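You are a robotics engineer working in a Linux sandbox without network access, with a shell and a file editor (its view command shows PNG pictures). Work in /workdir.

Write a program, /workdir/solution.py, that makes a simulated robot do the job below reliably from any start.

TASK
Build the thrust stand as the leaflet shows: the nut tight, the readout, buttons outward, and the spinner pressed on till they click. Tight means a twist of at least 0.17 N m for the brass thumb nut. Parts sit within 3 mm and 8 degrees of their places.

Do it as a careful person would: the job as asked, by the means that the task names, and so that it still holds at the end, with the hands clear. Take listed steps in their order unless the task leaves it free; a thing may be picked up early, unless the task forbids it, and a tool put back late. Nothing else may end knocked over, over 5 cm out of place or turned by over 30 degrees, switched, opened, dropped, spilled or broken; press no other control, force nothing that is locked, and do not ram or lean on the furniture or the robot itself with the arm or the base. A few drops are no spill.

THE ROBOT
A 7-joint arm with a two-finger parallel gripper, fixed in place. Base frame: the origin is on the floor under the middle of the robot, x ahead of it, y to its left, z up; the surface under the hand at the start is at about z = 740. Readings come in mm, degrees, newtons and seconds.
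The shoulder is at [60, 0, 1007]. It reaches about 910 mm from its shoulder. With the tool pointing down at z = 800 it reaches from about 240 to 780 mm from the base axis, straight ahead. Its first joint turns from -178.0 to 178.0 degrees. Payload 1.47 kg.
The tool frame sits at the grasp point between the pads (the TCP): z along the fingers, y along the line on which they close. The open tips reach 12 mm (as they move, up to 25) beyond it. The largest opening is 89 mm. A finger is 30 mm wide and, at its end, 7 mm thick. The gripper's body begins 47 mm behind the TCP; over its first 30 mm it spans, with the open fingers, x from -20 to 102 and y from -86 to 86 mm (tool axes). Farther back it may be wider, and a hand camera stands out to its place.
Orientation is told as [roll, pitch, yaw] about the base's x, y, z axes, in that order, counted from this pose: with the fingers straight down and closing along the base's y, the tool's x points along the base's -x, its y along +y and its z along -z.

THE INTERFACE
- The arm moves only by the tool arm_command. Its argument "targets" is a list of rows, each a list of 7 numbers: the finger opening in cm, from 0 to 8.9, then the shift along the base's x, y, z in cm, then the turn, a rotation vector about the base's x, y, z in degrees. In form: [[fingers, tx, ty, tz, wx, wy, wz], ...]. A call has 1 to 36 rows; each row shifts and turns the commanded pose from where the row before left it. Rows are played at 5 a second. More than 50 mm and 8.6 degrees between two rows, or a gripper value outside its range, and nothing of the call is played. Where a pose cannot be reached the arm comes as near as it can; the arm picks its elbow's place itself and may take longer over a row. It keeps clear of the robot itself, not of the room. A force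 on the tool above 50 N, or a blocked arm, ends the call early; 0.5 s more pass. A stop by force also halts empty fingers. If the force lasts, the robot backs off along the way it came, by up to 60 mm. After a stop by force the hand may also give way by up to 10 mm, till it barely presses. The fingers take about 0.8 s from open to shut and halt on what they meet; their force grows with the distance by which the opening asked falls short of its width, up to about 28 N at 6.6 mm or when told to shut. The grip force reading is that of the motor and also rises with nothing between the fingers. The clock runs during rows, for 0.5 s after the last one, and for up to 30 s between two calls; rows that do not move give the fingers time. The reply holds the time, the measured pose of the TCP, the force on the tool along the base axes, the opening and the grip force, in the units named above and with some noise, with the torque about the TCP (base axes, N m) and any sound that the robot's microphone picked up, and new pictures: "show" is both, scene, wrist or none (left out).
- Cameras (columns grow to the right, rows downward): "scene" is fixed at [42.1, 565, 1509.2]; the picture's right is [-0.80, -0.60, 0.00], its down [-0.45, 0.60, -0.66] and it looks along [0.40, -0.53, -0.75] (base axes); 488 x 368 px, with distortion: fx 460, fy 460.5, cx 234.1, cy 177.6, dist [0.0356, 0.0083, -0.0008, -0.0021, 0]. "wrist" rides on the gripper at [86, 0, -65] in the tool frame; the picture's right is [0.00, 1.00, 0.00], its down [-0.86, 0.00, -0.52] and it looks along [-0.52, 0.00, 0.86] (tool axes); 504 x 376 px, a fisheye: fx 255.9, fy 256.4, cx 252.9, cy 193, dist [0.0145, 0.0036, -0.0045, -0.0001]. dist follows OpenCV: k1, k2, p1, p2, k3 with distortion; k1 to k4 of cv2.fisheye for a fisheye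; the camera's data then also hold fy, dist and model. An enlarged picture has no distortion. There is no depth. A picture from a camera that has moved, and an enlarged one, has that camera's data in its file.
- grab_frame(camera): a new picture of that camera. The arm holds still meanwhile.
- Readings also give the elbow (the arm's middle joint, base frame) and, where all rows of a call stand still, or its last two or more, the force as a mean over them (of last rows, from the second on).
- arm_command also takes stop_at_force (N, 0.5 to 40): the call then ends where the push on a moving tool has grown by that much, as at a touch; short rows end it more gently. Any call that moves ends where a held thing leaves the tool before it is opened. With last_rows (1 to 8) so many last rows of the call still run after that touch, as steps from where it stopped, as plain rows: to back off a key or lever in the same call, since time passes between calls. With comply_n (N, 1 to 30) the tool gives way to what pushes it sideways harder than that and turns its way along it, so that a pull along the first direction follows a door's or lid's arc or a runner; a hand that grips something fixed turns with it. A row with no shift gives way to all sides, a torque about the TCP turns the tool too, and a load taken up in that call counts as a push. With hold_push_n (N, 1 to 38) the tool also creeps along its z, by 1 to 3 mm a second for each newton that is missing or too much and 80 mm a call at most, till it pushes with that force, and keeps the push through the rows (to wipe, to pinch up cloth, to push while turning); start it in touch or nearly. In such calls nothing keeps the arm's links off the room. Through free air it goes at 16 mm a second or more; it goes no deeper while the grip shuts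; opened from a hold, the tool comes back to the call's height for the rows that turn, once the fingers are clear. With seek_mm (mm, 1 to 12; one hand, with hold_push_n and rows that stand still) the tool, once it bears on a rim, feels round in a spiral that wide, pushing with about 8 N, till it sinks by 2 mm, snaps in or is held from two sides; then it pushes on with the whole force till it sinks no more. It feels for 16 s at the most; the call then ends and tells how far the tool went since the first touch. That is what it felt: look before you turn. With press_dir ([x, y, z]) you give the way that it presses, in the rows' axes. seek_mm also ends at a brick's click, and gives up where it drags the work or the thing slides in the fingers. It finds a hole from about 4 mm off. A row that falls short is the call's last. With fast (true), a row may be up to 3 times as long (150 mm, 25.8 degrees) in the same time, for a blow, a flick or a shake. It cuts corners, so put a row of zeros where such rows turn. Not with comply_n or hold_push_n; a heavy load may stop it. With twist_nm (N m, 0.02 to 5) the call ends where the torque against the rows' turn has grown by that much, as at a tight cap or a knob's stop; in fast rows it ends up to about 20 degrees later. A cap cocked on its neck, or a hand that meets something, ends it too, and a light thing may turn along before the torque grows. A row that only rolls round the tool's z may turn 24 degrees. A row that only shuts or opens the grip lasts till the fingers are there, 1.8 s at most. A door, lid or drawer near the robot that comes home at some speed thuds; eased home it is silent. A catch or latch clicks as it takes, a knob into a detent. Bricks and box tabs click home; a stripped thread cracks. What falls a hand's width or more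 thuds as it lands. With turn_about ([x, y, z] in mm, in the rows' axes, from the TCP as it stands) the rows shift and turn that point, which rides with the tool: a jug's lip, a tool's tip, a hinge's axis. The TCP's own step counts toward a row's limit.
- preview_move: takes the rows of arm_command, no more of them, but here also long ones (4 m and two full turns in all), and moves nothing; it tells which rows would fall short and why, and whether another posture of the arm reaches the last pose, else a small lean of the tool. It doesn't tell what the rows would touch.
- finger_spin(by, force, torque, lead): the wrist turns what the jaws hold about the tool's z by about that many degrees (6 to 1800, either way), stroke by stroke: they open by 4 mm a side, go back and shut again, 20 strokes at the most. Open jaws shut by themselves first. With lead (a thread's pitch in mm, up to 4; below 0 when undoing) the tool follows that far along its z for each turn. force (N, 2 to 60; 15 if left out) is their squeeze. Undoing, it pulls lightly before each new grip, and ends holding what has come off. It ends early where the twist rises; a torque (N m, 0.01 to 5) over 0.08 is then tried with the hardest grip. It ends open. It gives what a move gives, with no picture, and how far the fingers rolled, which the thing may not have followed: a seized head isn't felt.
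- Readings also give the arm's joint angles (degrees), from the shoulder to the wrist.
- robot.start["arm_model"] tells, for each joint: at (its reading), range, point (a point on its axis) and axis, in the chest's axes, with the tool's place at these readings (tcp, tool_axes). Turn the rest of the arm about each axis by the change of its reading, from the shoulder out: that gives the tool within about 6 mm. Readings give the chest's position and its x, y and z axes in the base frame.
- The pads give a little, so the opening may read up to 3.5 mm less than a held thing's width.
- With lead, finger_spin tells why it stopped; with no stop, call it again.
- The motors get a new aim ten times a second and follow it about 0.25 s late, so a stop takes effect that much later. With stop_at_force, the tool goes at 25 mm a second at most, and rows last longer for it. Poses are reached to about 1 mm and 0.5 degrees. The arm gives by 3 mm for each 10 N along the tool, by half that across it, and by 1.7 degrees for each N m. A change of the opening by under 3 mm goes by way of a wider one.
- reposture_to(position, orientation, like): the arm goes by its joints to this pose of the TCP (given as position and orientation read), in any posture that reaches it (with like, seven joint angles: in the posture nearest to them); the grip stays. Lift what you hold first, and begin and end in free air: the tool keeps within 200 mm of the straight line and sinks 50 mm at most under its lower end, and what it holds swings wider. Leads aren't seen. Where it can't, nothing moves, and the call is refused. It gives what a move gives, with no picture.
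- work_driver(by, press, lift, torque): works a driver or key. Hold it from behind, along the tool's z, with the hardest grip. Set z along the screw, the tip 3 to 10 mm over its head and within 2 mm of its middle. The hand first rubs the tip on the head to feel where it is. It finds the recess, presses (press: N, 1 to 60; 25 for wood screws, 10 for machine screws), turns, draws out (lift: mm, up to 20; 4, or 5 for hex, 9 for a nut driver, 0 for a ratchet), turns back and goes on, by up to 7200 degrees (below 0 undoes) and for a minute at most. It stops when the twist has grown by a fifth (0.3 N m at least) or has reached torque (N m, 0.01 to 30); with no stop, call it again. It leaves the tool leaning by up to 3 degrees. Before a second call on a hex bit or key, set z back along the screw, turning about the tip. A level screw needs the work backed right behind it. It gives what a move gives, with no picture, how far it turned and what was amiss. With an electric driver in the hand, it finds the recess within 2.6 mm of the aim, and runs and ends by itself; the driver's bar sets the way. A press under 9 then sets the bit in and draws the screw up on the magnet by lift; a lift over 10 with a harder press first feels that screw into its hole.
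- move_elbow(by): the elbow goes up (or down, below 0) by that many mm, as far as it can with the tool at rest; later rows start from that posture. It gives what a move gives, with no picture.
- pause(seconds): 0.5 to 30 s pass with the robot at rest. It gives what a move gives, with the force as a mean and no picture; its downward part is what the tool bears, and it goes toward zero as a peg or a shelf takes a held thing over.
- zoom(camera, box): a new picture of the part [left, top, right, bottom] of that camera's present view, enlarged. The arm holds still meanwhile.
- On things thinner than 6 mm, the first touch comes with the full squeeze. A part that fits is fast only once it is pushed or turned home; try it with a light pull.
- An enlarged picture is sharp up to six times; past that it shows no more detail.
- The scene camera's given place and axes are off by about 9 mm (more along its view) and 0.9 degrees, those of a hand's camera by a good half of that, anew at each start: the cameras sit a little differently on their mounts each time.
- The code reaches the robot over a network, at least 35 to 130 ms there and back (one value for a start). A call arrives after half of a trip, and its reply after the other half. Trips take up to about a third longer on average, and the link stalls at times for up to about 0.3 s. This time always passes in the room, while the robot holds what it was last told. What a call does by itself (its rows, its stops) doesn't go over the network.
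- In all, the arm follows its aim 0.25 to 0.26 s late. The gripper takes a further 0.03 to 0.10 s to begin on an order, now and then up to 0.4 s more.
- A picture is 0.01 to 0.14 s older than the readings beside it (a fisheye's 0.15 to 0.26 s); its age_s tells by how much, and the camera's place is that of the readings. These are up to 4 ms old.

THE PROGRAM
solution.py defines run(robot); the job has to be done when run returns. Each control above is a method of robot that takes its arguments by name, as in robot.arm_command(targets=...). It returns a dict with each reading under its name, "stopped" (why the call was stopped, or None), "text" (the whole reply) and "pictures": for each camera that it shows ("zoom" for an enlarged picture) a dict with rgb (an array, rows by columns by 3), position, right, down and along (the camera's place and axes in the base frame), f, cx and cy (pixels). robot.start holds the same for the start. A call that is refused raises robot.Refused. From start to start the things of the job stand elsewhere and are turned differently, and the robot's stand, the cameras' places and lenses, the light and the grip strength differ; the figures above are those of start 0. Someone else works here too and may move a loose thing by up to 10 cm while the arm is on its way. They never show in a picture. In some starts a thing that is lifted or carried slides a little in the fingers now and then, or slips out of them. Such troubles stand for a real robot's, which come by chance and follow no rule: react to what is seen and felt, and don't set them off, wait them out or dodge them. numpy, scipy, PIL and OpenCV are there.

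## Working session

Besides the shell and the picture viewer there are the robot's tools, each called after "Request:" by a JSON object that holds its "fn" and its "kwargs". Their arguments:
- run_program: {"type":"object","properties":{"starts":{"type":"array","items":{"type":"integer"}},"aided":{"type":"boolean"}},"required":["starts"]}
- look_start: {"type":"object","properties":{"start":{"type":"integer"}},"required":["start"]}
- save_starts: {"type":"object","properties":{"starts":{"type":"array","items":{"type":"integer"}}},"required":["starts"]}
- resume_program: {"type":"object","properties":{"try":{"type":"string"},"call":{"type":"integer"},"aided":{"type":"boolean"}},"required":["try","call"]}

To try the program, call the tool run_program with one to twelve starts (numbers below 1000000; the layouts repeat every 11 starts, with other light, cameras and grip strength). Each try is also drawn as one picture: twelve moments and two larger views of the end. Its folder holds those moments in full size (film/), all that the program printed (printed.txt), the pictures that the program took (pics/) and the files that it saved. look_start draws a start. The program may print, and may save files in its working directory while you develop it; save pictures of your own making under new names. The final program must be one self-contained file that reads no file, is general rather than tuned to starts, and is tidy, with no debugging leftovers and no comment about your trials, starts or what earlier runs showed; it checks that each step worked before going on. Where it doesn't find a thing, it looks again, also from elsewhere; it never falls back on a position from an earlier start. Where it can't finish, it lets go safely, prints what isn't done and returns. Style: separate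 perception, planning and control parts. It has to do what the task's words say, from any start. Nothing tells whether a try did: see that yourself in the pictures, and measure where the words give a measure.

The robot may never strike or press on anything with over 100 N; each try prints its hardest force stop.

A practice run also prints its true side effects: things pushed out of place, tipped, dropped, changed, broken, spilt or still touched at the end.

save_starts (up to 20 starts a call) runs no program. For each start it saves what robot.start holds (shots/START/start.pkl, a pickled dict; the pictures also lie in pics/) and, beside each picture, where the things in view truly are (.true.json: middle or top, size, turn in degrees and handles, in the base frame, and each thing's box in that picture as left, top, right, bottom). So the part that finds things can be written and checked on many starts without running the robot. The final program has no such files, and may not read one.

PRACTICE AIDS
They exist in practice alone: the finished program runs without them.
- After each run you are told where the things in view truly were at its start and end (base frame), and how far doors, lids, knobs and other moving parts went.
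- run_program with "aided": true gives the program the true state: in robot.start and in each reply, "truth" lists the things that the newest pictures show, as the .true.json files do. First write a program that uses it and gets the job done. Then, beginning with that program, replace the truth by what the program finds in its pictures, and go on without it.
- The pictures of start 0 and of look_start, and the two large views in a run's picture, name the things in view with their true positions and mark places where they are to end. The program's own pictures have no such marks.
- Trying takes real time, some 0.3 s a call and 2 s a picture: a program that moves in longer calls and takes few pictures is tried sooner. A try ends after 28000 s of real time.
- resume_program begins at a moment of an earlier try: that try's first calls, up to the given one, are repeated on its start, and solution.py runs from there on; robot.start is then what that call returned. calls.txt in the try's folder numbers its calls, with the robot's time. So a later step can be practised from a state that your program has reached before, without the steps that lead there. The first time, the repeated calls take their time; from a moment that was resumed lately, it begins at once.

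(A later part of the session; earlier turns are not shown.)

```bash
cd /workdir; ls; wc -l src/*.py; ls dev runs
```

```text
dev
pics
runs
shots
solution.py
src
start0
   84 src/a_head.py
  163 src/b_shape.py
  210 src/c_kit.py
  304 src/d_see.py
  761 total
dev:
cal0.pkl
cal1.pkl
cal2.pkl
cals.pkl
explib.py
fing.py
leaf.py
measure.py
measure2.py
measure3.py
parts0.pkl
pshapes.py
t_cal.py
tri0.py

runs:
002_start1
003_start0
004_start0
005_start0
006_start0
007_start0
008_start0
008_start1
008_start10
008_start2
008_start3
008_start4
008_start5
008_start6
008_start7
008_start8
008_start9
```

```bash
cd /workdir; cat src/a_head.py src/b_shape.py
```

```text
"""Builds the thrust stand of the leaflet with one arm and its wrist camera.

The file has four parts: models (the shapes of the kit, the room and the hand), perception (fits those
shapes to pictures), planning (grips, set-downs and clear ways) and control (motions, fitting, checks).
Lengths are in mm, angles in degrees and forces in N; a pose is a 4 x 4 matrix in the base frame.
"""
from dataclasses import dataclass, field
from itertools import product

import cv2
import numpy as np
from scipy.spatial.transform import Rotation

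# ======================================================================================================
# Geometry
# ======================================================================================================

X, Y, Z = np.eye(3)
TOOL_DOWN = np.diag([-1.0, 1.0, -1.0])


def unit(v):
    v = np.asarray(v, float)
    return v / (np.linalg.norm(v, axis=-1, keepdims=True) + 1e-12)


def turn(vector):
    """The rotation matrix of a rotation vector in degrees."""
    return Rotation.from_rotvec(np.radians(vector)).as_matrix()


def turn_of(matrix):
    """The rotation vector, in degrees, of a rotation matrix."""
    return Rotation.from_matrix(matrix).as_rotvec(degrees=True)


def pose(rotation=np.eye(3), origin=(0, 0, 0)):
    result = np.eye(4)
    result[:3, :3], result[:3, 3] = rotation, origin
    return result


def inverse(frame):
    return pose(frame[:3, :3].T, -frame[:3, :3].T @ frame[:3, 3])


def apply(frame, points):
    return np.asarray(points, float) @ frame[:3, :3].T + frame[:3, 3]


def shifted(frame, offset):
    return pose(frame[:3, :3], frame[:3, 3] + offset)


def nudged(frame, step, pivot=(0, 0, 0)):
    """The frame after a shift step[:3] and a turn step[3:] about a pivot, all in its own axes."""
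    rotation = turn(step[3:])
    return frame @ pose(rotation, step[:3] + pivot - rotation @ pivot)


def angle_between(a, b):
    return float(np.degrees(np.arccos(np.clip(unit(a) @ unit(b), -1, 1))))


def aligning(a, b):
    """The smallest rotation that takes direction a to direction b."""
    axis = np.cross(a, b)
    if np.linalg.norm(axis) < 1e-9:
        axis = np.cross(a, X if abs(unit(a)[0]) < 0.9 else Y)
    return turn(unit(axis) * angle_between(a, b))


def heading(vector):
    return float(np.degrees(np.arctan2(vector[1], vector[0])))


def wrapped(angle):
    return (angle + 180.0) % 360.0 - 180.0


def facing(angle):
    return np.array([np.cos(np.radians(angle)), np.sin(np.radians(angle)), 0.0])


# ======================================================================================================
# Models
# ======================================================================================================

COLOURS = ("yellow", "orange", "red", "green", "blue", "black", "light")


def rectangle(x, y, length, width):
    return np.array([x, y]) + np.array([[1, -1], [1, 1], [-1, 1], [-1, -1]]) * [length / 2, width / 2]


def circle(x, y, radius, count=16):
    angles = np.arange(count) * 2 * np.pi / count
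    return np.array([x, y]) + radius * np.c_[np.cos(angles), np.sin(angles)]


def lifted(outline, z):
    return np.c_[outline, np.full(len(outline), z)]


def box_planes(middle, size):
    """A box as rows (normal, offset) of the planes that bound it."""
    return np.array([np.r_[side * axis, side * axis @ middle + axis @ size / 2]
                     for axis in (X, Y, Z) for side in (1, -1)])


def behind(solids, eye, points):
    """Which points are hidden from eye by convex solids, all in one frame."""
    hidden = np.zeros(len(points), bool)
    rays = points - eye
    for planes in solids:
        room = planes[:, 3] - 0.3 - planes[:, :3] @ eye
        rate = rays @ planes[:, :3].T
        reach = room / np.where(np.abs(rate) < 1e-9, 1e-9, rate)
        enter = np.where(rate < 0, reach, 0).max(1)
        leave = np.where(rate >= 0, reach, 1).min(1)
        hidden |= enter < np.minimum(leave, 1)
    return hidden


class Shape:
    """A rigid thing as convex solids, with samples of its edges, curved faces and colours.

    Solids hide what is behind them; bulk only keeps the hand away.
    """

    def __init__(self, spacing):
        self.spacing = spacing
        self.solids, self.bulk, self.edges, self.curved, self.patches = [], [], [], [], []

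    def _spread(self, a, b, spacing):
        count = max(1, int(round(np.linalg.norm(b - a) / spacing)))
        return a + (b - a) * ((np.arange(count) + 0.5) / count)[:, None]

    def edge(self, a, b, normal, other_normal):
        a, b = np.asarray(a, float), np.asarray(b, float)
        for point in self._spread(a, b, self.spacing):
            self.edges.append(np.r_[point, unit(b - a), normal, other_normal])

    def mark(self, outline, normal, colour=None):
        """A closed outline drawn on a flat face."""
        normal = unit(normal)
        for a, b in zip(outline, np.roll(outline, -1, 0)):
            self.edge(a, b, normal, normal)
        if colour:
            middle = outline.mean(0)
            spots = middle + 0.45 * (outline[::max(1, len(outline) // 4)] - middle)
            self.paint(spots, normal, colour)

    def paint(self, points, normal, colour):
        for point in np.atleast_2d(points):
            self.patches.append(np.r_[point, normal, COLOURS.index(colour)])

    def box(self, x, y, length, width, low, high, colour=None, corner=0.0):
        """An upright box whose upright edges are rounded by corner."""
        corners = rectangle(x, y, length - 2 * corner, width - 2 * corner)
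        normals = [X, Y, -X, -Y]
        for index, normal in enumerate(normals):
            ends = [np.r_[corners[(index + k) % 4], 0] + corner * normal for k in (0, 1)]
            self.edge(ends[0] + low * Z, ends[1] + low * Z, normal, -Z)
            self.edge(ends[0] + high * Z, ends[1] + high * Z, normal, Z)
            pivot = np.r_[corners[(index + 1) % 4], 0]
            if corner < 1.5:
                following = normals[(index + 1) % 4]
                at = pivot + 0.8 * corner * (normal + following)
                self.edge(at + low * Z, at + high * Z, normal, following)
            else:
                for angle in np.arange(3, 90, 6) + 90 * index:
                    self._curved_line(pivot + corner * facing(angle) + low * Z, (high - low) * Z, facing(angle))
            if colour:
                for along, up in product((0.15, 0.85), (0.3, 0.7)):
                    spot = ends[0] + along * (ends[1] - ends[0]) + (low + up * (high - low)) * Z
                    self.paint(spot, normal, colour)
        planes = list(box_planes((x, y, (low + high) / 2), (length, width, high - low)))
        for index in range(4 if corner >= 1.5 else 0):
            normal = facing(45 + 90 * index)
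            planes.append(np.r_[normal, normal[:2] @ corners[(index + 1) % 4] + corner])
        self.solids.append(np.array(planes))

    def _curved_line(self, start, run, normal):
        for point in self._spread(start, start + run, self.spacing):
            self.curved.append(np.r_[point, normal])

    def lathe(self, x, y, profile, colour=None, rims=(0, -1)):
        """A convex solid of revolution; profile lists (radius, height) upward, rims its visible rings."""
        axis = np.array([x, y, 0.0])
        profile = np.array(profile, float)
        steps = np.diff(profile, axis=0)
        slopes = unit(np.c_[steps[:, 1], -steps[:, 0]])
        planes = [np.r_[Z, profile[-1, 1]], np.r_[-Z, -profile[0, 1]]]
        for (radius, z), step, slope in zip(profile, steps, slopes):
            for angle in range(0, 360, 6):
                out = facing(angle)
                start, normal = axis + radius * out + z * Z, slope[0] * out + slope[1] * Z
                run = step[0] * out + step[1] * Z
                self._curved_line(start, run, normal)
                if angle % 30 == 0:
                    planes.append(np.r_[normal, normal @ start])
                    if colour and np.linalg.norm(step) > 3:
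                        self.paint(start + run / 2, normal, colour)
        self.solids.append(np.array(planes))
        beside = np.r_[[[0, -1]], slopes, [[0, 1]]]
        for index in np.array(rims, int) % len(profile):
            radius, z = profile[index]
            count = max(8, int(round(2 * np.pi * radius / self.spacing)))
            for angle in np.arange(count) * 360 / count:
                out = facing(angle)
                normals = [n[0] * out + n[1] * Z for n in beside[index:index + 2]]
                self.edges.append(np.r_[axis + radius * out + z * Z, facing(angle + 90), normals[0], normals[1]])

    def done(self):
        self.edges = np.array(self.edges).reshape(-1, 12)
        self.curved = np.array(self.curved).reshape(-1, 6)
        self.patches = np.array(self.patches).reshape(-1, 7)
        self.points = np.r_[self.edges[:, :3], self.curved[::5, :3]]
        self.low, self.high = self.points.min(0), self.points.max(0)
        self.middle = (self.low + self.high) / 2
        self.radius = float(np.linalg.norm(self.points - self.middle, axis=1).max())
        return self

    def distance(self, points):
        """A lower bound on the distance of points, in the shape's frame, from the shape."""
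        return np.min([(points @ planes[:, :3].T - planes[:, 3]).max(1) for planes in self.solids + self.bulk], 0)

    def outline(self, eye):
        """Points and directions of the edges and silhouettes that show from eye."""
        edges, curved = self.edges, self.curved
        sight = unit(eye - edges[:, :3])
        edges = edges[np.maximum((sight * edges[:, 6:9]).sum(1), (sight * edges[:, 9:12]).sum(1)) > 0.1]
        sight = unit(eye - curved[:, :3])
        rim = np.abs((sight * curved[:, 3:6]).sum(1)) < 0.055
        points = np.r_[edges[:, :3], curved[rim, :3]]
        tangents = np.r_[edges[:, 3:6], unit(np.cross(curved[rim, 3:6], sight[rim]))]
        shown = ~behind(self.solids, eye, points)
        return points[shown], tangents[shown]

    def colours(self, eye):
        """Points and colour numbers of the patches that show from eye."""
        patches = self.patches[(unit(eye - self.patches[:, :3]) * self.patches[:, 3:6]).sum(1) > 0.3]
        patches = patches[~behind(self.solids, eye, patches[:, :3])]
        return patches[:, :3], patches[:, 6].astype(int)
```

```bash
cd /workdir; cat src/c_kit.py
```

```text
BOARD_THICKNESS = 8.0
BOARD_SIZE = (520.0, 280.0)
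BOARD_IN_BASE = pose(origin=(0, 30, 0))
LEAFLET_LEAN = 28.0


def base_shape():
    shape = Shape(2.5)
    shape.box(0, 0, 169.0, 119.1, 0, 15.2, corner=3)
    shape.edges, shape.curved = [edge for edge in shape.edges if edge[2] > 1], []
    shape.paint([(x, y, 15.2) for x, y in product((-72, 50, 72), (-20, 10, 45))], Z, "blue")
    shape.box(-20, -34, 60.2, 38.1, 15.2, 17.1)
    shape.paint([(x, y, 17.1) for x, y in product((-44, -20, 4), (-46, -22))], Z, "black")
    shape.box(-32, 22, 39.7, 25.7, 15.2, 27.8, corner=1)
    shape.edges = [edge for edge in shape.edges if edge[11] >= 0]
    shape.paint([(x, y, 27.8) for x, y in product((-47, -30), (14, 30))], Z, "light")
    for x in (-38, -2):
        shape.lathe(x, -34, [(2, 17.1), (2, 25.5), (1.25, 26.8)], rims=(-1,))
    shape.curved = []
    shape.lathe(-40, 22, [(3, 27.8), (3, 60), (2.1, 61)])
    shape.lathe(-21, 22, [(2, 27.8), (2, 35), (1.2, 36.3)], rims=(-1,))
    shape.lathe(24, 22, [(4.4, 23), (4, 27.1)], rims=(-1,))
    return shape.done()


def readout_shape():
    shape = Shape(1.5)
    shape.box(0, 0, 60.1, 38.1, 0, 20, "yellow", corner=3)
    shape.mark(lifted(rectangle(0, 5, 48, 18), 20.3), Z)
    shape.paint([(-18, 5, 20.3), (-10, 9, 20.3), (-10, 1, 20.3)], Z, "light")
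    shape.paint([(x, y, 20) for x, y in product((-26.5, 0, 26.5), (-14, 16.5))], Z, "yellow")
    shape.paint([(x, y, 0) for x, y in product((-25, -10, 10, 25), (-11, 5, 11))], -Z, "yellow")
    shape.mark(lifted(circle(-14, -11, 3.9), 20.5), Z, "red")
    shape.mark(lifted(circle(14, -11, 3.9), 20.5), Z, "black")
    return shape.done()


def cell_shape():
    shape = Shape(1.5)
    shape.box(0, 0, 86, 22, 0, 20, corner=0.3)
    shape.box(32, 0, 10, 10, 20, 30.2)
    shape.mark(lifted(rectangle(7, 0, 21.6, 19), 20.8), Z, "light")
    for (x, radius), (z, normal) in product(((-32, 3.3), (-13, 2.35)), ((20, Z), (0, -Z))):
        shape.mark(lifted(circle(x, 0, radius, 12), z), normal)
    for side in (1, -1):
        for x in (1, 13):
            disc = circle(x, 10, 5.5)
            shape.mark(np.c_[disc[:, 0], np.full(len(disc), 11 * side), disc[:, 1]], side * Y, "black")
    return shape.done()


def nut_shape():
    shape = Shape(1.5)
    shape.lathe(0, 0, [(11.7, 3), (11.7, 15)], "yellow")
    shape.lathe(0, 0, [(7, 0), (7, 3)], rims=(0,))
    for z, normal in ((15, Z), (0, -Z)):
        shape.mark(lifted(circle(0, 0, 3.2), z), normal)
    for z, normal in ((15, Z), (3, -Z)):
        shape.paint(lifted(circle(0, 0, 9, 8), z), normal, "yellow")
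    return shape.done()


def post_shape():
    shape = Shape(1.5)
    shape.box(0, 0, 21.9, 21.9, 0, 60, "red", corner=0.5)
    shape.box(0, 0, 10, 10, 60, 69)
    shape.mark(lifted(rectangle(0, 0, 10.7, 10.7), 0), -Z)
    for z, normal in ((60, Z), (0, -Z)):
        shape.paint(lifted(rectangle(0, 0, 16, 16), z), normal, "red")
    return shape.done()


def motor_shape():
    shape = Shape(1.5)
    shape.box(0, 0, 30, 30, 0, 13.7, "black")
    shape.lathe(0, 0, [(14, 18), (14, 32), (14, 34.5), (12.9, 37.1)], rims=(1, -1))
    shape.lathe(0, 0, [(2.5, 37.1), (2.5, 54.8), (1.6, 56)], rims=(-1,))
    for angle in range(0, 360, 90):
        shape.mark(lifted(circle(*(9.6 * facing(angle + 45))[:2], 2.35, 10), 37.3), Z)
        shape.paint(9 * facing(angle) + 37.1 * Z, Z, "orange")
    for angle in range(0, 360, 30):
        shape.paint(14 * facing(angle) + 34 * Z, facing(angle), "orange")
    return shape.done()


def propeller_shape():
    shape = Shape(2.0)
    shape.lathe(0, 0, [(7.4, 0), (7.4, 10)], "green")
    shape.mark(lifted(circle(0, 0, 2.75), 10), Z)
    chords = np.array([(7, 3.6), (15, 5.3), (25, 7.7), (35, 8.3), (45, 7.8), (55, 5.9), (63, 2.4)])
    for blade in (1, -1):
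        for side in (1, -1):
            line = np.c_[blade * chords[:, 0], blade * side * chords[:, 1], 5.1 + 0.35 * side * chords[:, 1]]
            for a, b in zip(line, line[1:]):
                shape.edge(a, b, Z, -Z)
        shape.paint([(blade * x, 0, 5.1) for x in (18, 30, 42, 54)], Z, "green")
    shape.bulk.append(box_planes((0, 0, 5.1), (127, 17, 6)))
    return shape.done()


def spinner_shape():
    shape = Shape(1.0)
    heights = np.linspace(0, 0.99, 12) ** 0.7
    dome = [(10 * np.sqrt(1 - h * h), 9 + 16 * h) for h in heights]
    shape.lathe(0, 0, [(10, 0), (10, 7.3)] + dome, "light", rims=(0, 1))
    shape.paint(lifted(circle(0, 0, 4, 4), 23.5), Z, "light")
    return shape.done()


def board_shape():
    """The work board, with its origin in the middle of its top."""
    shape = Shape(8.0)
    shape.box(0, 0, *BOARD_SIZE, -BOARD_THICKNESS, 0)
    return shape.done()


def leaflet_shape():
    """The leaning leaflet, with its origin on the table under the middle of its front edge."""
    shape = Shape(6.0)
    face = pose(turn(X * (90 - LEAFLET_LEAN)), (0, 0, 1))
    normal = face[:3, 2]
    shape.mark(apply(face, lifted(rectangle(0, 148.5, 420, 297), 0)), normal)
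    shape.mark(apply(face, lifted(rectangle(0, 139, 400, 260), 0)), normal)
    shape.mark(apply(face, lifted(rectangle(100, 46, 98, 68), 0)), normal)
    lines = [(-200, 96, 200, 96), (-200, 183, 200, 183), (0, 9, 0, 269), (-100, 96, -100, 269), (100, 96, 100, 269)]
    for x0, y0, x1, y1 in lines:
        shape.edge(*apply(face, [(x0, y0, 0), (x1, y1, 0)]), normal, normal)
    shape.paint(apply(face, [(x, y, 0) for x, y in product((-180, -30, 25, 175), (30, 70))]), normal, "light")
    planes = box_planes((0, 97, 132), (420, 194, 266))
    shape.solids.append(np.r_[planes, [np.r_[normal, normal @ face[:3, 3]]]])
    return shape.done()


@dataclass(frozen=True, eq=False)
class Hold:
    """Two faces of a part that the pads can take: their normal, their distance, and the spot between them."""
    axis: np.ndarray
    width: float
    spot: tuple
    depth: float
    fits: bool = True


@dataclass(frozen=True, eq=False)
class Part:
    """A part of the kit. Its frame has the origin in the middle of its foot, and z up as fitted."""
    name: str
    shape: Shape
    colour: str
    place: tuple
    turns: int
    rests: tuple
    holds: tuple
    entry: float
    push: float
    clicks: bool = False

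    def seats(self):
        """The poses in the base's frame at which the part sits right; turns is 0 for a round part."""
        count = self.turns or 1
        return [pose(turn(Z * 360 * index / count), self.place) for index in range(count)]


def round_holds(width, spot, depth):
    return tuple(Hold(facing(angle), width, spot, depth) for angle in range(0, 180, 15))


BASE, BOARD, LEAFLET = base_shape(), board_shape(), leaflet_shape()
READOUT = Part("readout", readout_shape(), "yellow", (-20, -34, 17), 1, (Z, Y, -Y, X, -X, -Z),
               (Hold(Y, 38, (0, 0, 10), 6), Hold(X, 60, (0, 0, 10), 6), Hold(Z, 20, (0, 8, 10), 8, False)),
               entry=10, push=25, clicks=True)
CELL = Part("load cell", cell_shape(), "", (-8, 22, 28), 1, (Z, Y, -Y, -Z, X, -X),
            (Hold(Y, 22, (-12, 0, 10), 6), Hold(Y, 22, (0, 0, 10), 6), Hold(Y, 22, (-25, 0, 10), 6),
             Hold(Y, 22, (15, 0, 10), 6), Hold(X, 86, (0, 0, 10), 6, False),
             Hold(Z, 20, (-22, 0, 10), 6, False)), entry=33, push=10)
NUT = Part("thumb nut", nut_shape(), "yellow", (-40, 22, 48), 0, (Z, -Z, X),
           round_holds(24, (0, 0, 9), 5) + (Hold(Z, 15, (0, 0, 7.5), 6, False),), entry=13, push=4)
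POST = Part("motor post", post_shape(), "red", (24, 22, 48), 4, (Z, X),
            (Hold(X, 22, (0, 0, 40), 12), Hold(Y, 22, (0, 0, 40), 12)), entry=11, push=10)
MOTOR = Part("motor", motor_shape(), "orange", (24, 22, 108), 4, (Z, X),
             (Hold(X, 30, (0, 0, 8), 5), Hold(Y, 30, (0, 0, 8), 5)), entry=10, push=10)
PROPELLER = Part("propeller", propeller_shape(), "green", (24, 22, 145), 2, (Z,),
                 (Hold(Y, 14.8, (0, 0, 5.5), 4),), entry=19, push=6)
SPINNER = Part("spinner", spinner_shape(), "", (24, 22, 155), 0, (Z, X),
               round_holds(20, (0, 0, 7), 5), entry=9, push=25, clicks=True)
STEPS = (READOUT, CELL, NUT, POST, MOTOR, PROPELLER, SPINNER)

MAX_OPENING = 89.0
CAMERA_TILT = 31.15
CAMERA_IN_TOOL = pose(turn(-Y * CAMERA_TILT) @ turn(Z * 90), (86.3, 0, -64.45))


def tip_reach(opening):
    """How far the fingertips reach beyond the TCP; the fingers swing on links 55 mm long."""
    return 12 + np.sqrt(55 ** 2 - (opening / 2 - 9) ** 2) - 42.04


def finger_boxes(opening):
    """The fingers as (middle, size) boxes in the tool's frame."""
    tip = tip_reach(opening)
    sections = [(30, 0, 7, tip - 17, tip), (30, 0, 14, tip - 28, tip - 17), (38, 1, 24, tip - 48, tip - 28),
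                (40, 4, 42, -47, tip - 48)]
    return [((0, side * (opening / 2 + (inner + outer) / 2), (back + front) / 2), (width, outer - inner, front - back))
            for width, inner, outer, back, front in sections for side in (1, -1)]


BODY_BOXES = [((0, 0, -74), (40, 172, 54)), ((0, 0, -114), (80, 120, 74)), ((83, 0, -74), (42, 40, 54)),
              ((65, 0, -120), (60, 40, 60))]
```

```bash
cd /workdir; cat src/d_see.py; cat dev/t_cal.py; cat dev/explib.py
```

```text
# ======================================================================================================
# Perception
# ======================================================================================================

def ramp(value, zero, one):
    return np.clip((value - zero) / (one - zero), 0, 1)


def colour_maps(rgb):
    """For each of COLOURS, how much each pixel is of that colour, from 0 to 1."""
    hue, saturation, value = cv2.split(cv2.cvtColor(cv2.GaussianBlur(rgb, (0, 0), 0.7) / 255, cv2.COLOR_RGB2HSV))
    vivid = ramp(saturation, 0.35, 0.5) * ramp(value, 0.08, 0.16)

    def near(middle, width):
        return ramp(np.abs(wrapped(hue - middle)), width + 5, width) * vivid

    return np.stack([near(45, 10), near(28, 10), near(-2, 12), near(105, 30), near(212, 18),
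                     ramp(value, 0.38, 0.27), ramp(saturation, 0.35, 0.25) * ramp(value, 0.3, 0.45)])


@dataclass
class Rig:
    """The true wrist camera as seen from the place that the robot gives for it."""
    correction: np.ndarray = field(default_factory=pose)


class View:
    """One enlarged picture of the wrist camera."""

    def __init__(self, picture, rig, opening):
        self.rgb = picture["rgb"].astype(np.float32)
        self.f, self.centre = picture["f"], np.array([picture["cx"], picture["cy"]])
        axes = Rotation.from_matrix(np.c_[picture["right"], picture["down"], picture["along"]]).as_matrix()
        self.given, self.rig, self.opening = pose(axes, picture["position"]), rig, opening
        self.tool = self.given @ inverse(CAMERA_IN_TOOL)
        self.size = np.array(self.rgb.shape[1::-1])
        self.fingers = [box_planes(middle, np.add(size, 2)) for middle, size in finger_boxes(opening)]
        self._cache = {}

    @property
    def frame(self):
        return self.given @ self.rig.correction

    @property
    def eye(self):
        return self.frame[:3, 3]

    def _cached(self, key, make):
        if key not in self._cache:
            self._cache[key] = make()
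        return self._cache[key]

    def project(self, points):
        """Pixels and depths of points."""
        local = apply(inverse(self.frame), points)
        depth = np.maximum(local[..., 2], 1.0)
        return local[..., :2] / depth[..., None] * self.f + self.centre, depth

    def rays(self, pixels):
        flat = (np.asarray(pixels, float) - self.centre) / self.f
        return unit(np.concatenate([flat, np.ones_like(flat[..., :1])], -1) @ self.frame[:3, :3].T)

    def on_level(self, pixels, z):
        """Where the rays of pixels meet the level z."""
        rays = self.rays(pixels)
        return self.eye + rays * ((z - self.eye[2]) / np.minimum(rays[..., 2:], -1e-3))

    def scale(self, point):
        """Pixels for each mm at a point."""
        return self.f / float(self.project(point)[1])

    def inside(self, pixels):
        return ((pixels > 3) & (pixels < self.size - 4)).all(-1)

    def sees(self, points, blockers=()):
        """Which points are in the picture and behind neither the fingers nor a (shape, pose) of blockers."""
        points = np.atleast_2d(points)
        seen = self.inside(self.project(points)[0])
        for solids, frame in [(self.fingers, self.tool)] + [(shape.solids, frame) for shape, frame in blockers]:
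            local = inverse(frame)
            seen[seen] = ~behind(solids, apply(local, self.eye), apply(local, points[seen]))
        return seen

    def blurred(self, sigma):
        sigma = round(sigma, 1)
        return self._cached(("blurred", sigma), lambda: cv2.GaussianBlur(self.rgb, (0, 0), sigma))

    @property
    def colours(self):
        return self._cached("colours", lambda: colour_maps(self.rgb))

    def edge_field(self, sigma):
        """Thin edges, spread by sigma pixels: their strength, and their doubled direction as a vector."""
        sigma = 1.3 ** round(np.log(max(sigma, 0.9)) / np.log(1.3))
        thin = self._cached("edges", self._thin_edges)
        return self._cached(("field", sigma), lambda: cv2.GaussianBlur(thin, (0, 0), sigma) * (2.5 * sigma))

    def _thin_edges(self):
        image = self.blurred(1.0)
        dx, dy = (cv2.Sobel(image, cv2.CV_32F, *order, scale=1 / 8) for order in ((1, 0), (0, 1)))
        xx, yy, xy = (dx * dx).sum(2), (dy * dy).sum(2), (dx * dy).sum(2)
        angle = np.arctan2(2 * xy, xx - yy) / 2
        slope = np.sqrt(np.hypot(xx - yy, 2 * xy))
        columns, rows = np.meshgrid(*(np.arange(n, dtype=np.float32) for n in self.size))
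        ahead, astern = (cv2.remap(slope, columns + s * np.cos(angle), rows + s * np.sin(angle), cv2.INTER_LINEAR)
                         for s in (1, -1))
        strength = ramp(slope, 2.5, 9) * (slope >= ahead) * (slope > astern)
        return np.dstack([strength, strength * np.cos(2 * angle), strength * np.sin(2 * angle)]).astype(np.float32)


def agreement(shape, frame, views, blur, shifts=np.zeros((1, 3)), samples=90, blockers=()):
    """How well the views show a shape at a pose, from 0 to 1, for each shift of that pose.

    blur is how far, in mm, an edge may lie from where it is expected.
    """
    edge_sum, edge_count = np.zeros(len(shifts)), np.zeros(len(shifts))
    colour_sum, colour_count = np.zeros((2, len(COLOURS), len(shifts)))
    middle = apply(frame, shape.middle)
    for view in views:
        eye = apply(inverse(frame), view.eye)
        points, tangents = shape.outline(eye)
        chosen = np.linspace(0, len(points) - 1, min(samples, len(points))).astype(int)
        points, tangents = apply(frame, points[chosen]), tangents[chosen] @ frame[:3, :3].T
        seen = view.sees(points, blockers)
        points, tangents = points[seen], tangents[seen]
        along = unit(view.project(points + 0.1 * tangents)[0] - view.project(points)[0])
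        doubled = np.c_[along[:, 1] ** 2 - along[:, 0] ** 2, -2 * along[:, 0] * along[:, 1]]
        found = _pixels_of(view, view.edge_field(blur * view.scale(middle)), points, shifts)
        edge_sum += np.clip((found[..., 1:] * doubled).sum(-1), 0, 1).sum(1)
        edge_count += len(points) * samples / max(len(chosen), 1)
        spots, kinds = shape.colours(eye)
        spots = apply(frame, spots)
        seen = view.sees(spots, blockers)
        for kind in np.unique(kinds[seen]):
            these = spots[seen & (kinds == kind)]
            colour_sum[kind] += _pixels_of(view, view.colours[kind], these, shifts).sum(1)
            colour_count[kind] += len(these)
    weight = np.minimum(colour_count, 4)
    colour = ((weight * colour_sum / np.maximum(colour_count, 1)).sum(0) + 0.25) / (weight.sum(0) + 0.5)
    return edge_sum / (edge_count + 0.15 * samples) * (0.25 + 0.75 * colour)


def _pixels_of(view, image, points, shifts):
    pixels = np.rint(view.project(points[None] + shifts[:, None])[0]).astype(int)
    pixels = np.clip(pixels, 0, view.size - 1)
    return image[pixels[..., 1], pixels[..., 0]]


def match_edges(shape, frame, view, reach, blockers=()):
    """Finds the picture's edges within about reach mm of a shape's outline.

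    Gives the outline's points, the normals of the planes through the eye and the edges found, the points'
    distances from those planes, and weights.
    """
    points, tangents = shape.outline(apply(inverse(frame), view.eye))
    points, tangents = apply(frame, points), tangents @ frame[:3, :3].T
    seen = view.sees(points, blockers)
    if not seen.any():
        return np.zeros((0, 3)), np.zeros((0, 3)), np.zeros(0), np.zeros(0)
    points, tangents = points[seen], tangents[seen]
    pixels, depth = view.project(points)
    along = unit(view.project(points + 0.1 * tangents)[0] - pixels)
    across = along[:, ::-1] * (-1, 1)
    step = max(0.5, reach * view.f / np.median(depth) / 10)
    steps = np.arange(-12, 13)
    profile = 0
    for aside in (-2, 0, 2):
        at = (pixels + aside * step * along)[:, None] + step * steps[:, None] * across[:, None]
        at = at.astype(np.float32)
        profile = profile + cv2.remap(view.blurred(max(0.6, 0.7 * step)), at[..., 0], at[..., 1], cv2.INTER_LINEAR,
                                      borderMode=cv2.BORDER_REPLICATE) / 3
    slope = np.linalg.norm(profile[:, 2:] - profile[:, :-2], axis=2)
    before, here, after = slope[:, :-2], slope[:, 1:-1], slope[:, 2:]
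    merit = np.sqrt(here) * (here >= after) * (here > before) * np.exp(-0.5 * (steps[2:-2] / 6) ** 2)
    best = (np.arange(len(points)), merit.argmax(1))
    fraction = 0.5 * (before - after)[best] / np.minimum((before - 2 * here + after)[best], -1e-6)
    found = pixels + (step * (steps[2:-2][best[1]] + np.clip(fraction, -1, 1)))[:, None] * across
    normals = unit(np.cross(view.rays(found), view.rays(found + along)))
    return points, normals, ((points - view.eye) * normals).sum(1), ramp(here[best], 4, 20) * (merit[best] > 0)


def _motion_rows(points, normals, frame):
    """How the distances grow as the points shift along, and turn about, the axes of a frame."""
    axes = frame[:3, :3]
    return np.c_[normals @ axes, np.radians(np.cross(points - frame[:3, 3], normals)) @ axes]


def _robust_step(rows, distances, weights, reach, stiffness, so_far):
    """The least-squares step that passes over stray edges, with springs that resist the whole way so far."""
    step = np.zeros(rows.shape[1])
    for spread in (0.6, 0.45, 0.3, 0.25, 0.25):
        kept = weights / (1 + ((distances + rows @ step) / (spread * reach)) ** 2) ** 2
        normal = rows.T @ (rows * kept[:, None]) + np.diag(stiffness + 0.05)
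        step = -np.linalg.solve(normal, rows.T @ (kept * distances) + stiffness * so_far)
    return step


FREE = np.zeros(6)
LEVEL = np.array([0, 0, 0, 1e4, 1e4, 0])


def refine(shape, frame, views, reaches, stiffness=FREE, axes=np.eye(3), blockers=()):
    """Moves a pose till the shape's outline lies on the edges of the views; stiffness is along axes."""
    so_far = np.zeros(6)
    for reach in reaches:
        pivot = pose(axes, apply(frame, shape.middle))
        matches = [match_edges(shape, frame, view, reach, blockers) for view in views]
        points, normals, distances, weights = (np.concatenate(column) for column in zip(*matches))
        step = _robust_step(_motion_rows(points, normals, pivot), distances, weights, reach, stiffness, so_far)
        frame = nudged(pivot, step) @ inverse(pivot) @ frame
        so_far += step
    return frame


def calibrate(rig, base, views):
    """Corrects the camera's mount from views of the level base, and gives the base's pose."""
    stiffness = np.r_[LEVEL, np.full(6, 0.02)]
    for reach in (9, 7, 5, 4, 3, 2, 1.5, 1, 1, 0.8):
        rows, distances, weights = [], [], []
        for view in views:
            points, normals, distance, weight = match_edges(BASE, base, view, reach)
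            rows.append(np.c_[_motion_rows(points, normals, base), -_motion_rows(points, normals, view.frame)])
            distances.append(distance)
            weights.append(weight)
        step = _robust_step(np.vstack(rows), np.concatenate(distances), np.concatenate(weights), reach, stiffness,
                            np.zeros(12))
        base, rig.correction = nudged(base, step[:6]), nudged(rig.correction, step[6:])
    return base


def grid(reach, step, heights=(0,)):
    line = np.arange(-round(reach / step), round(reach / step) + 1) * step
    return np.array([(x, y, z) for x in line for y in line for z in heights], float)


def best_shift(shape, frame, views, blur, shifts, blockers=()):
    """The best agreement among shifts of a pose, and that pose."""
    scores = agreement(shape, frame, views, blur, shifts, blockers=blockers)
    return float(scores.max()), shifted(frame, shifts[scores.argmax()])


def ranked(results):
    return sorted(results, key=lambda result: -result[0])


def quality(shape, frame, views, blockers=()):
    """The agreement of a fitted pose, with its edges held to half a millimetre."""
    return float(agreement(shape, frame, views, 0.6, samples=250, blockers=blockers)[0])


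def resting(shape, up, yaw, point):
    """The pose of a shape that lies with its direction up on top, its middle over a point of a surface."""
    rotation = turn(Z * yaw) @ aligning(up, Z)
    middle = rotation @ shape.middle
    return pose(rotation, (point[0] - middle[0], point[1] - middle[1], point[2] - (shape.points @ up).min()))


def rest_of(part, frame):
    """The direction of the part, in its own frame, that would be on top if it lay level."""
    up = frame[2, :3]
    if part.turns == 0 and abs(up[2]) < 0.7:
        return unit(up * (1, 1, 0))
    return max((X, -X, Y, -Y, Z, -Z), key=lambda direction: direction @ up)


def levelled(part, frame):
    """The pose turned about the part's middle till it lies level."""
    pivot = pose(origin=apply(frame, part.shape.middle))
    return pivot @ pose(aligning(frame[:3, :3] @ rest_of(part, frame), Z)) @ inverse(pivot) @ frame


def polish(part, frame, views, reaches=(3, 2, 1.3, 0.8, 0.8), blockers=()):
    """Fits a part both level and freely, and gives the quality and pose of the one that the views bear out."""
    free = refine(part.shape, frame, views, reaches, blockers=blockers)
    level = refine(part.shape, levelled(part, free), views, reaches[1:], LEVEL, blockers=blockers)
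    free_quality, level_quality = (quality(part.shape, fit, views, blockers) for fit in (free, level))
    return (free_quality, free) if free_quality > level_quality + 0.05 else (level_quality, level)


def search_part(part, point, levels, views, reach, blockers=(), rests=None):
    """The best (quality, pose) of a part that rests, maybe aslant, on one of levels within reach of a point."""
    shape, results = part.shape, []
    blur = min(2.5, shape.radius / 9)
    shifts = grid(reach, 1.3 * blur, np.subtract(levels, levels[0]))
    for up in rests or part.rests:
        span = 360 if abs(up[2]) < 0.5 else 360 / part.turns if part.turns else 1
        for yaw in np.arange(0, span, 10 if shape.radius > 25 else 15):
            frame = resting(shape, up, yaw, (point[0], point[1], levels[0]))
            results.append(best_shift(shape, frame, views, blur, shifts, blockers))
    seeds = []
    for _, frame in ranked(results):
        if len(seeds) < 4 and all(np.linalg.norm(turn_of(frame[:3, :3] @ s[:3, :3].T)) > 25 for s in seeds):
            seeds.append(frame)
    shifts = grid(2 * blur, blur * 0.7, np.arange(-3, 4) * blur * 0.7)
    fits = []
    for seed in seeds:
        pivot = pose(origin=apply(seed, shape.middle))
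        leans = [pivot @ pose(turn(lean)) @ inverse(pivot) @ seed for lean in grid(12, 12)]
        score, frame = ranked(best_shift(shape, lean, views, 0.6 * blur, shifts, blockers) for lean in leans)[0]
        fits.append((score, frame))
    fits = ranked(fits)
    return ranked(polish(part, frame, views, blockers=blockers) for score, frame in fits if score > 0.75 * fits[0][0])[0]


import sys,pickle,glob,json,time
for f in sorted(glob.glob('/workdir/src/[a-d]*.py')): exec(open(f).read())
np.set_printoptions(precision=2,suppress=True,linewidth=150)
def show(T): return np.r_[T[:3,3],Rotation.from_matrix(T[:3,:3]).as_euler('xyz',degrees=True)]
def truth(s):
    th={}
    for c in ['scene','wrist']:
        for t in json.load(open(f'/workdir/shots/{s}/pics/000_{c}.true.json'))['things']: th[t['name'].split()[-1]]=t
    return th
def load(s,kind,rig): return [View(pickle.load(open(f'/workdir/runs/008_start{s}/{kind}_{i}.pkl','rb')),rig,89) for i in range(6)]
KEY={'readout':'module','load cell':'cell','thumb nut':'nut','motor post':'post','motor':'motor','propeller':'propeller','spinner':'cap'}
if __name__=='__main__':
  out={}
  for s in range(11):
    th=truth(s); rig=Rig(); vs=load(s,'base',rig); b=th['base']; t0=time.time()
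    base=calibrate(rig,pose(turn(Z*(b['yaw']+1)),[b['centre'][0]+3,b['centre'][1]-3,745]),vs)
    print(s,show(base)-[*b['centre'][:2],748,0,0,b['yaw']],show(rig.correction),np.array([quality(BASE,base,[v]) for v in vs]),round(time.time()-t0,1))
    out[s]=(rig.correction,base)
  pickle.dump(out,open('/workdir/dev/cals.pkl','wb'))
import numpy as np, cv2, pickle, json, time
from scipy.spatial.transform import Rotation as Rot
R0=np.diag([-1.,1.,-1.])
def rmat(o): return Rot.from_euler('xyz',o,degrees=True).as_matrix()@R0
def rpy(R): return Rot.from_matrix(R@R0.T).as_euler('xyz',degrees=True)
class Arm:
    def __init__(s,robot):
        s.r=robot; s.last=robot.start; s.p=np.array(s.last['position'],float); s.R=rmat(s.last['orientation']); s.g=s.last['gripper_width']
        s.g=min(s.g,89)
    def rows(s,p,R,g,step=45,astep=8):
        d=np.array(p,float)-s.p; w=Rot.from_matrix(R@s.R.T).as_rotvec(degrees=True)
        n=int(max(1,np.ceil(np.linalg.norm(d)/step),np.ceil(np.linalg.norm(w)/astep)))
        return [[g/10,*(d/n/10),*(w/n)] for i in range(n)]
    def go(s,p=None,R=None,g=None,step=45,astep=8,still=0,**k):
        p=s.p if p is None else np.array(p,float); R=s.R if R is None else R; g=s.g if g is None else g
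        rows=s.rows(p,R,g,step,astep)+[[g/10,0,0,0,0,0,0]]*still
        for i in range(0,len(rows),36):
            s.last=s.r.arm_command(targets=[[float(x) for x in r] for r in rows[i:i+36]],**k)
            if s.last['stopped']: break
        s.g=g
        if s.last['stopped']:
            print('STOP',s.last['stopped']); s.p=np.array(s.last['position']); s.R=rmat(s.last['orientation'])
        else: s.p=p; s.R=R
        return s.last
def save(name,pic):
    cv2.imwrite(name+'.png',pic['rgb'][:,:,::-1])
    pickle.dump(pic,open(name+'.pkl','wb'))
def project(pic,P):
    P=np.atleast_2d(P)-pic['position']
    x,y,z=P@pic['right'],P@pic['down'],P@pic['along']
    m=pic.get('model')
    if m=='fisheye':
        r=np.hypot(x,y)+1e-12; th=np.arctan2(r,z); k=pic['dist']
        td=th*(1+k[0]*th**2+k[1]*th**4+k[2]*th**6+k[3]*th**8)
        a,b=x/r*td,y/r*td
    else:
        a,b=x/z,y/z
        if m=='radial':
            k=pic['dist']; r2=a*a+b*b; f=1+k[0]*r2+k[1]*r2**2+k[4]*r2**3
            a,b=a*f+2*k[2]*a*b+k[3]*(r2+2*a*a), b*f+k[2]*(r2+2*b*b)+2*k[3]*a*b
    return np.c_[pic['f']*a+pic['cx'],pic.get('fy',pic['f'])*b+pic['cy']]
CAM=np.array([86.,0,-65]); ALONG=np.array([-0.5175,0,0.8557])
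def look_pose(target,dist,R):
    c=np.array(target)-R@ALONG*dist
    return c-R@CAM
def zoom_at(robot,pic,P,half):
    u=project(pic,P)[0]
    z=robot.zoom(camera='wrist',box=[int(max(0,u[0]-half)),int(max(0,u[1]-half)),int(min(504,u[0]+half)),int(min(376,u[1]+half))])
    return z['pictures']['zoom']
```

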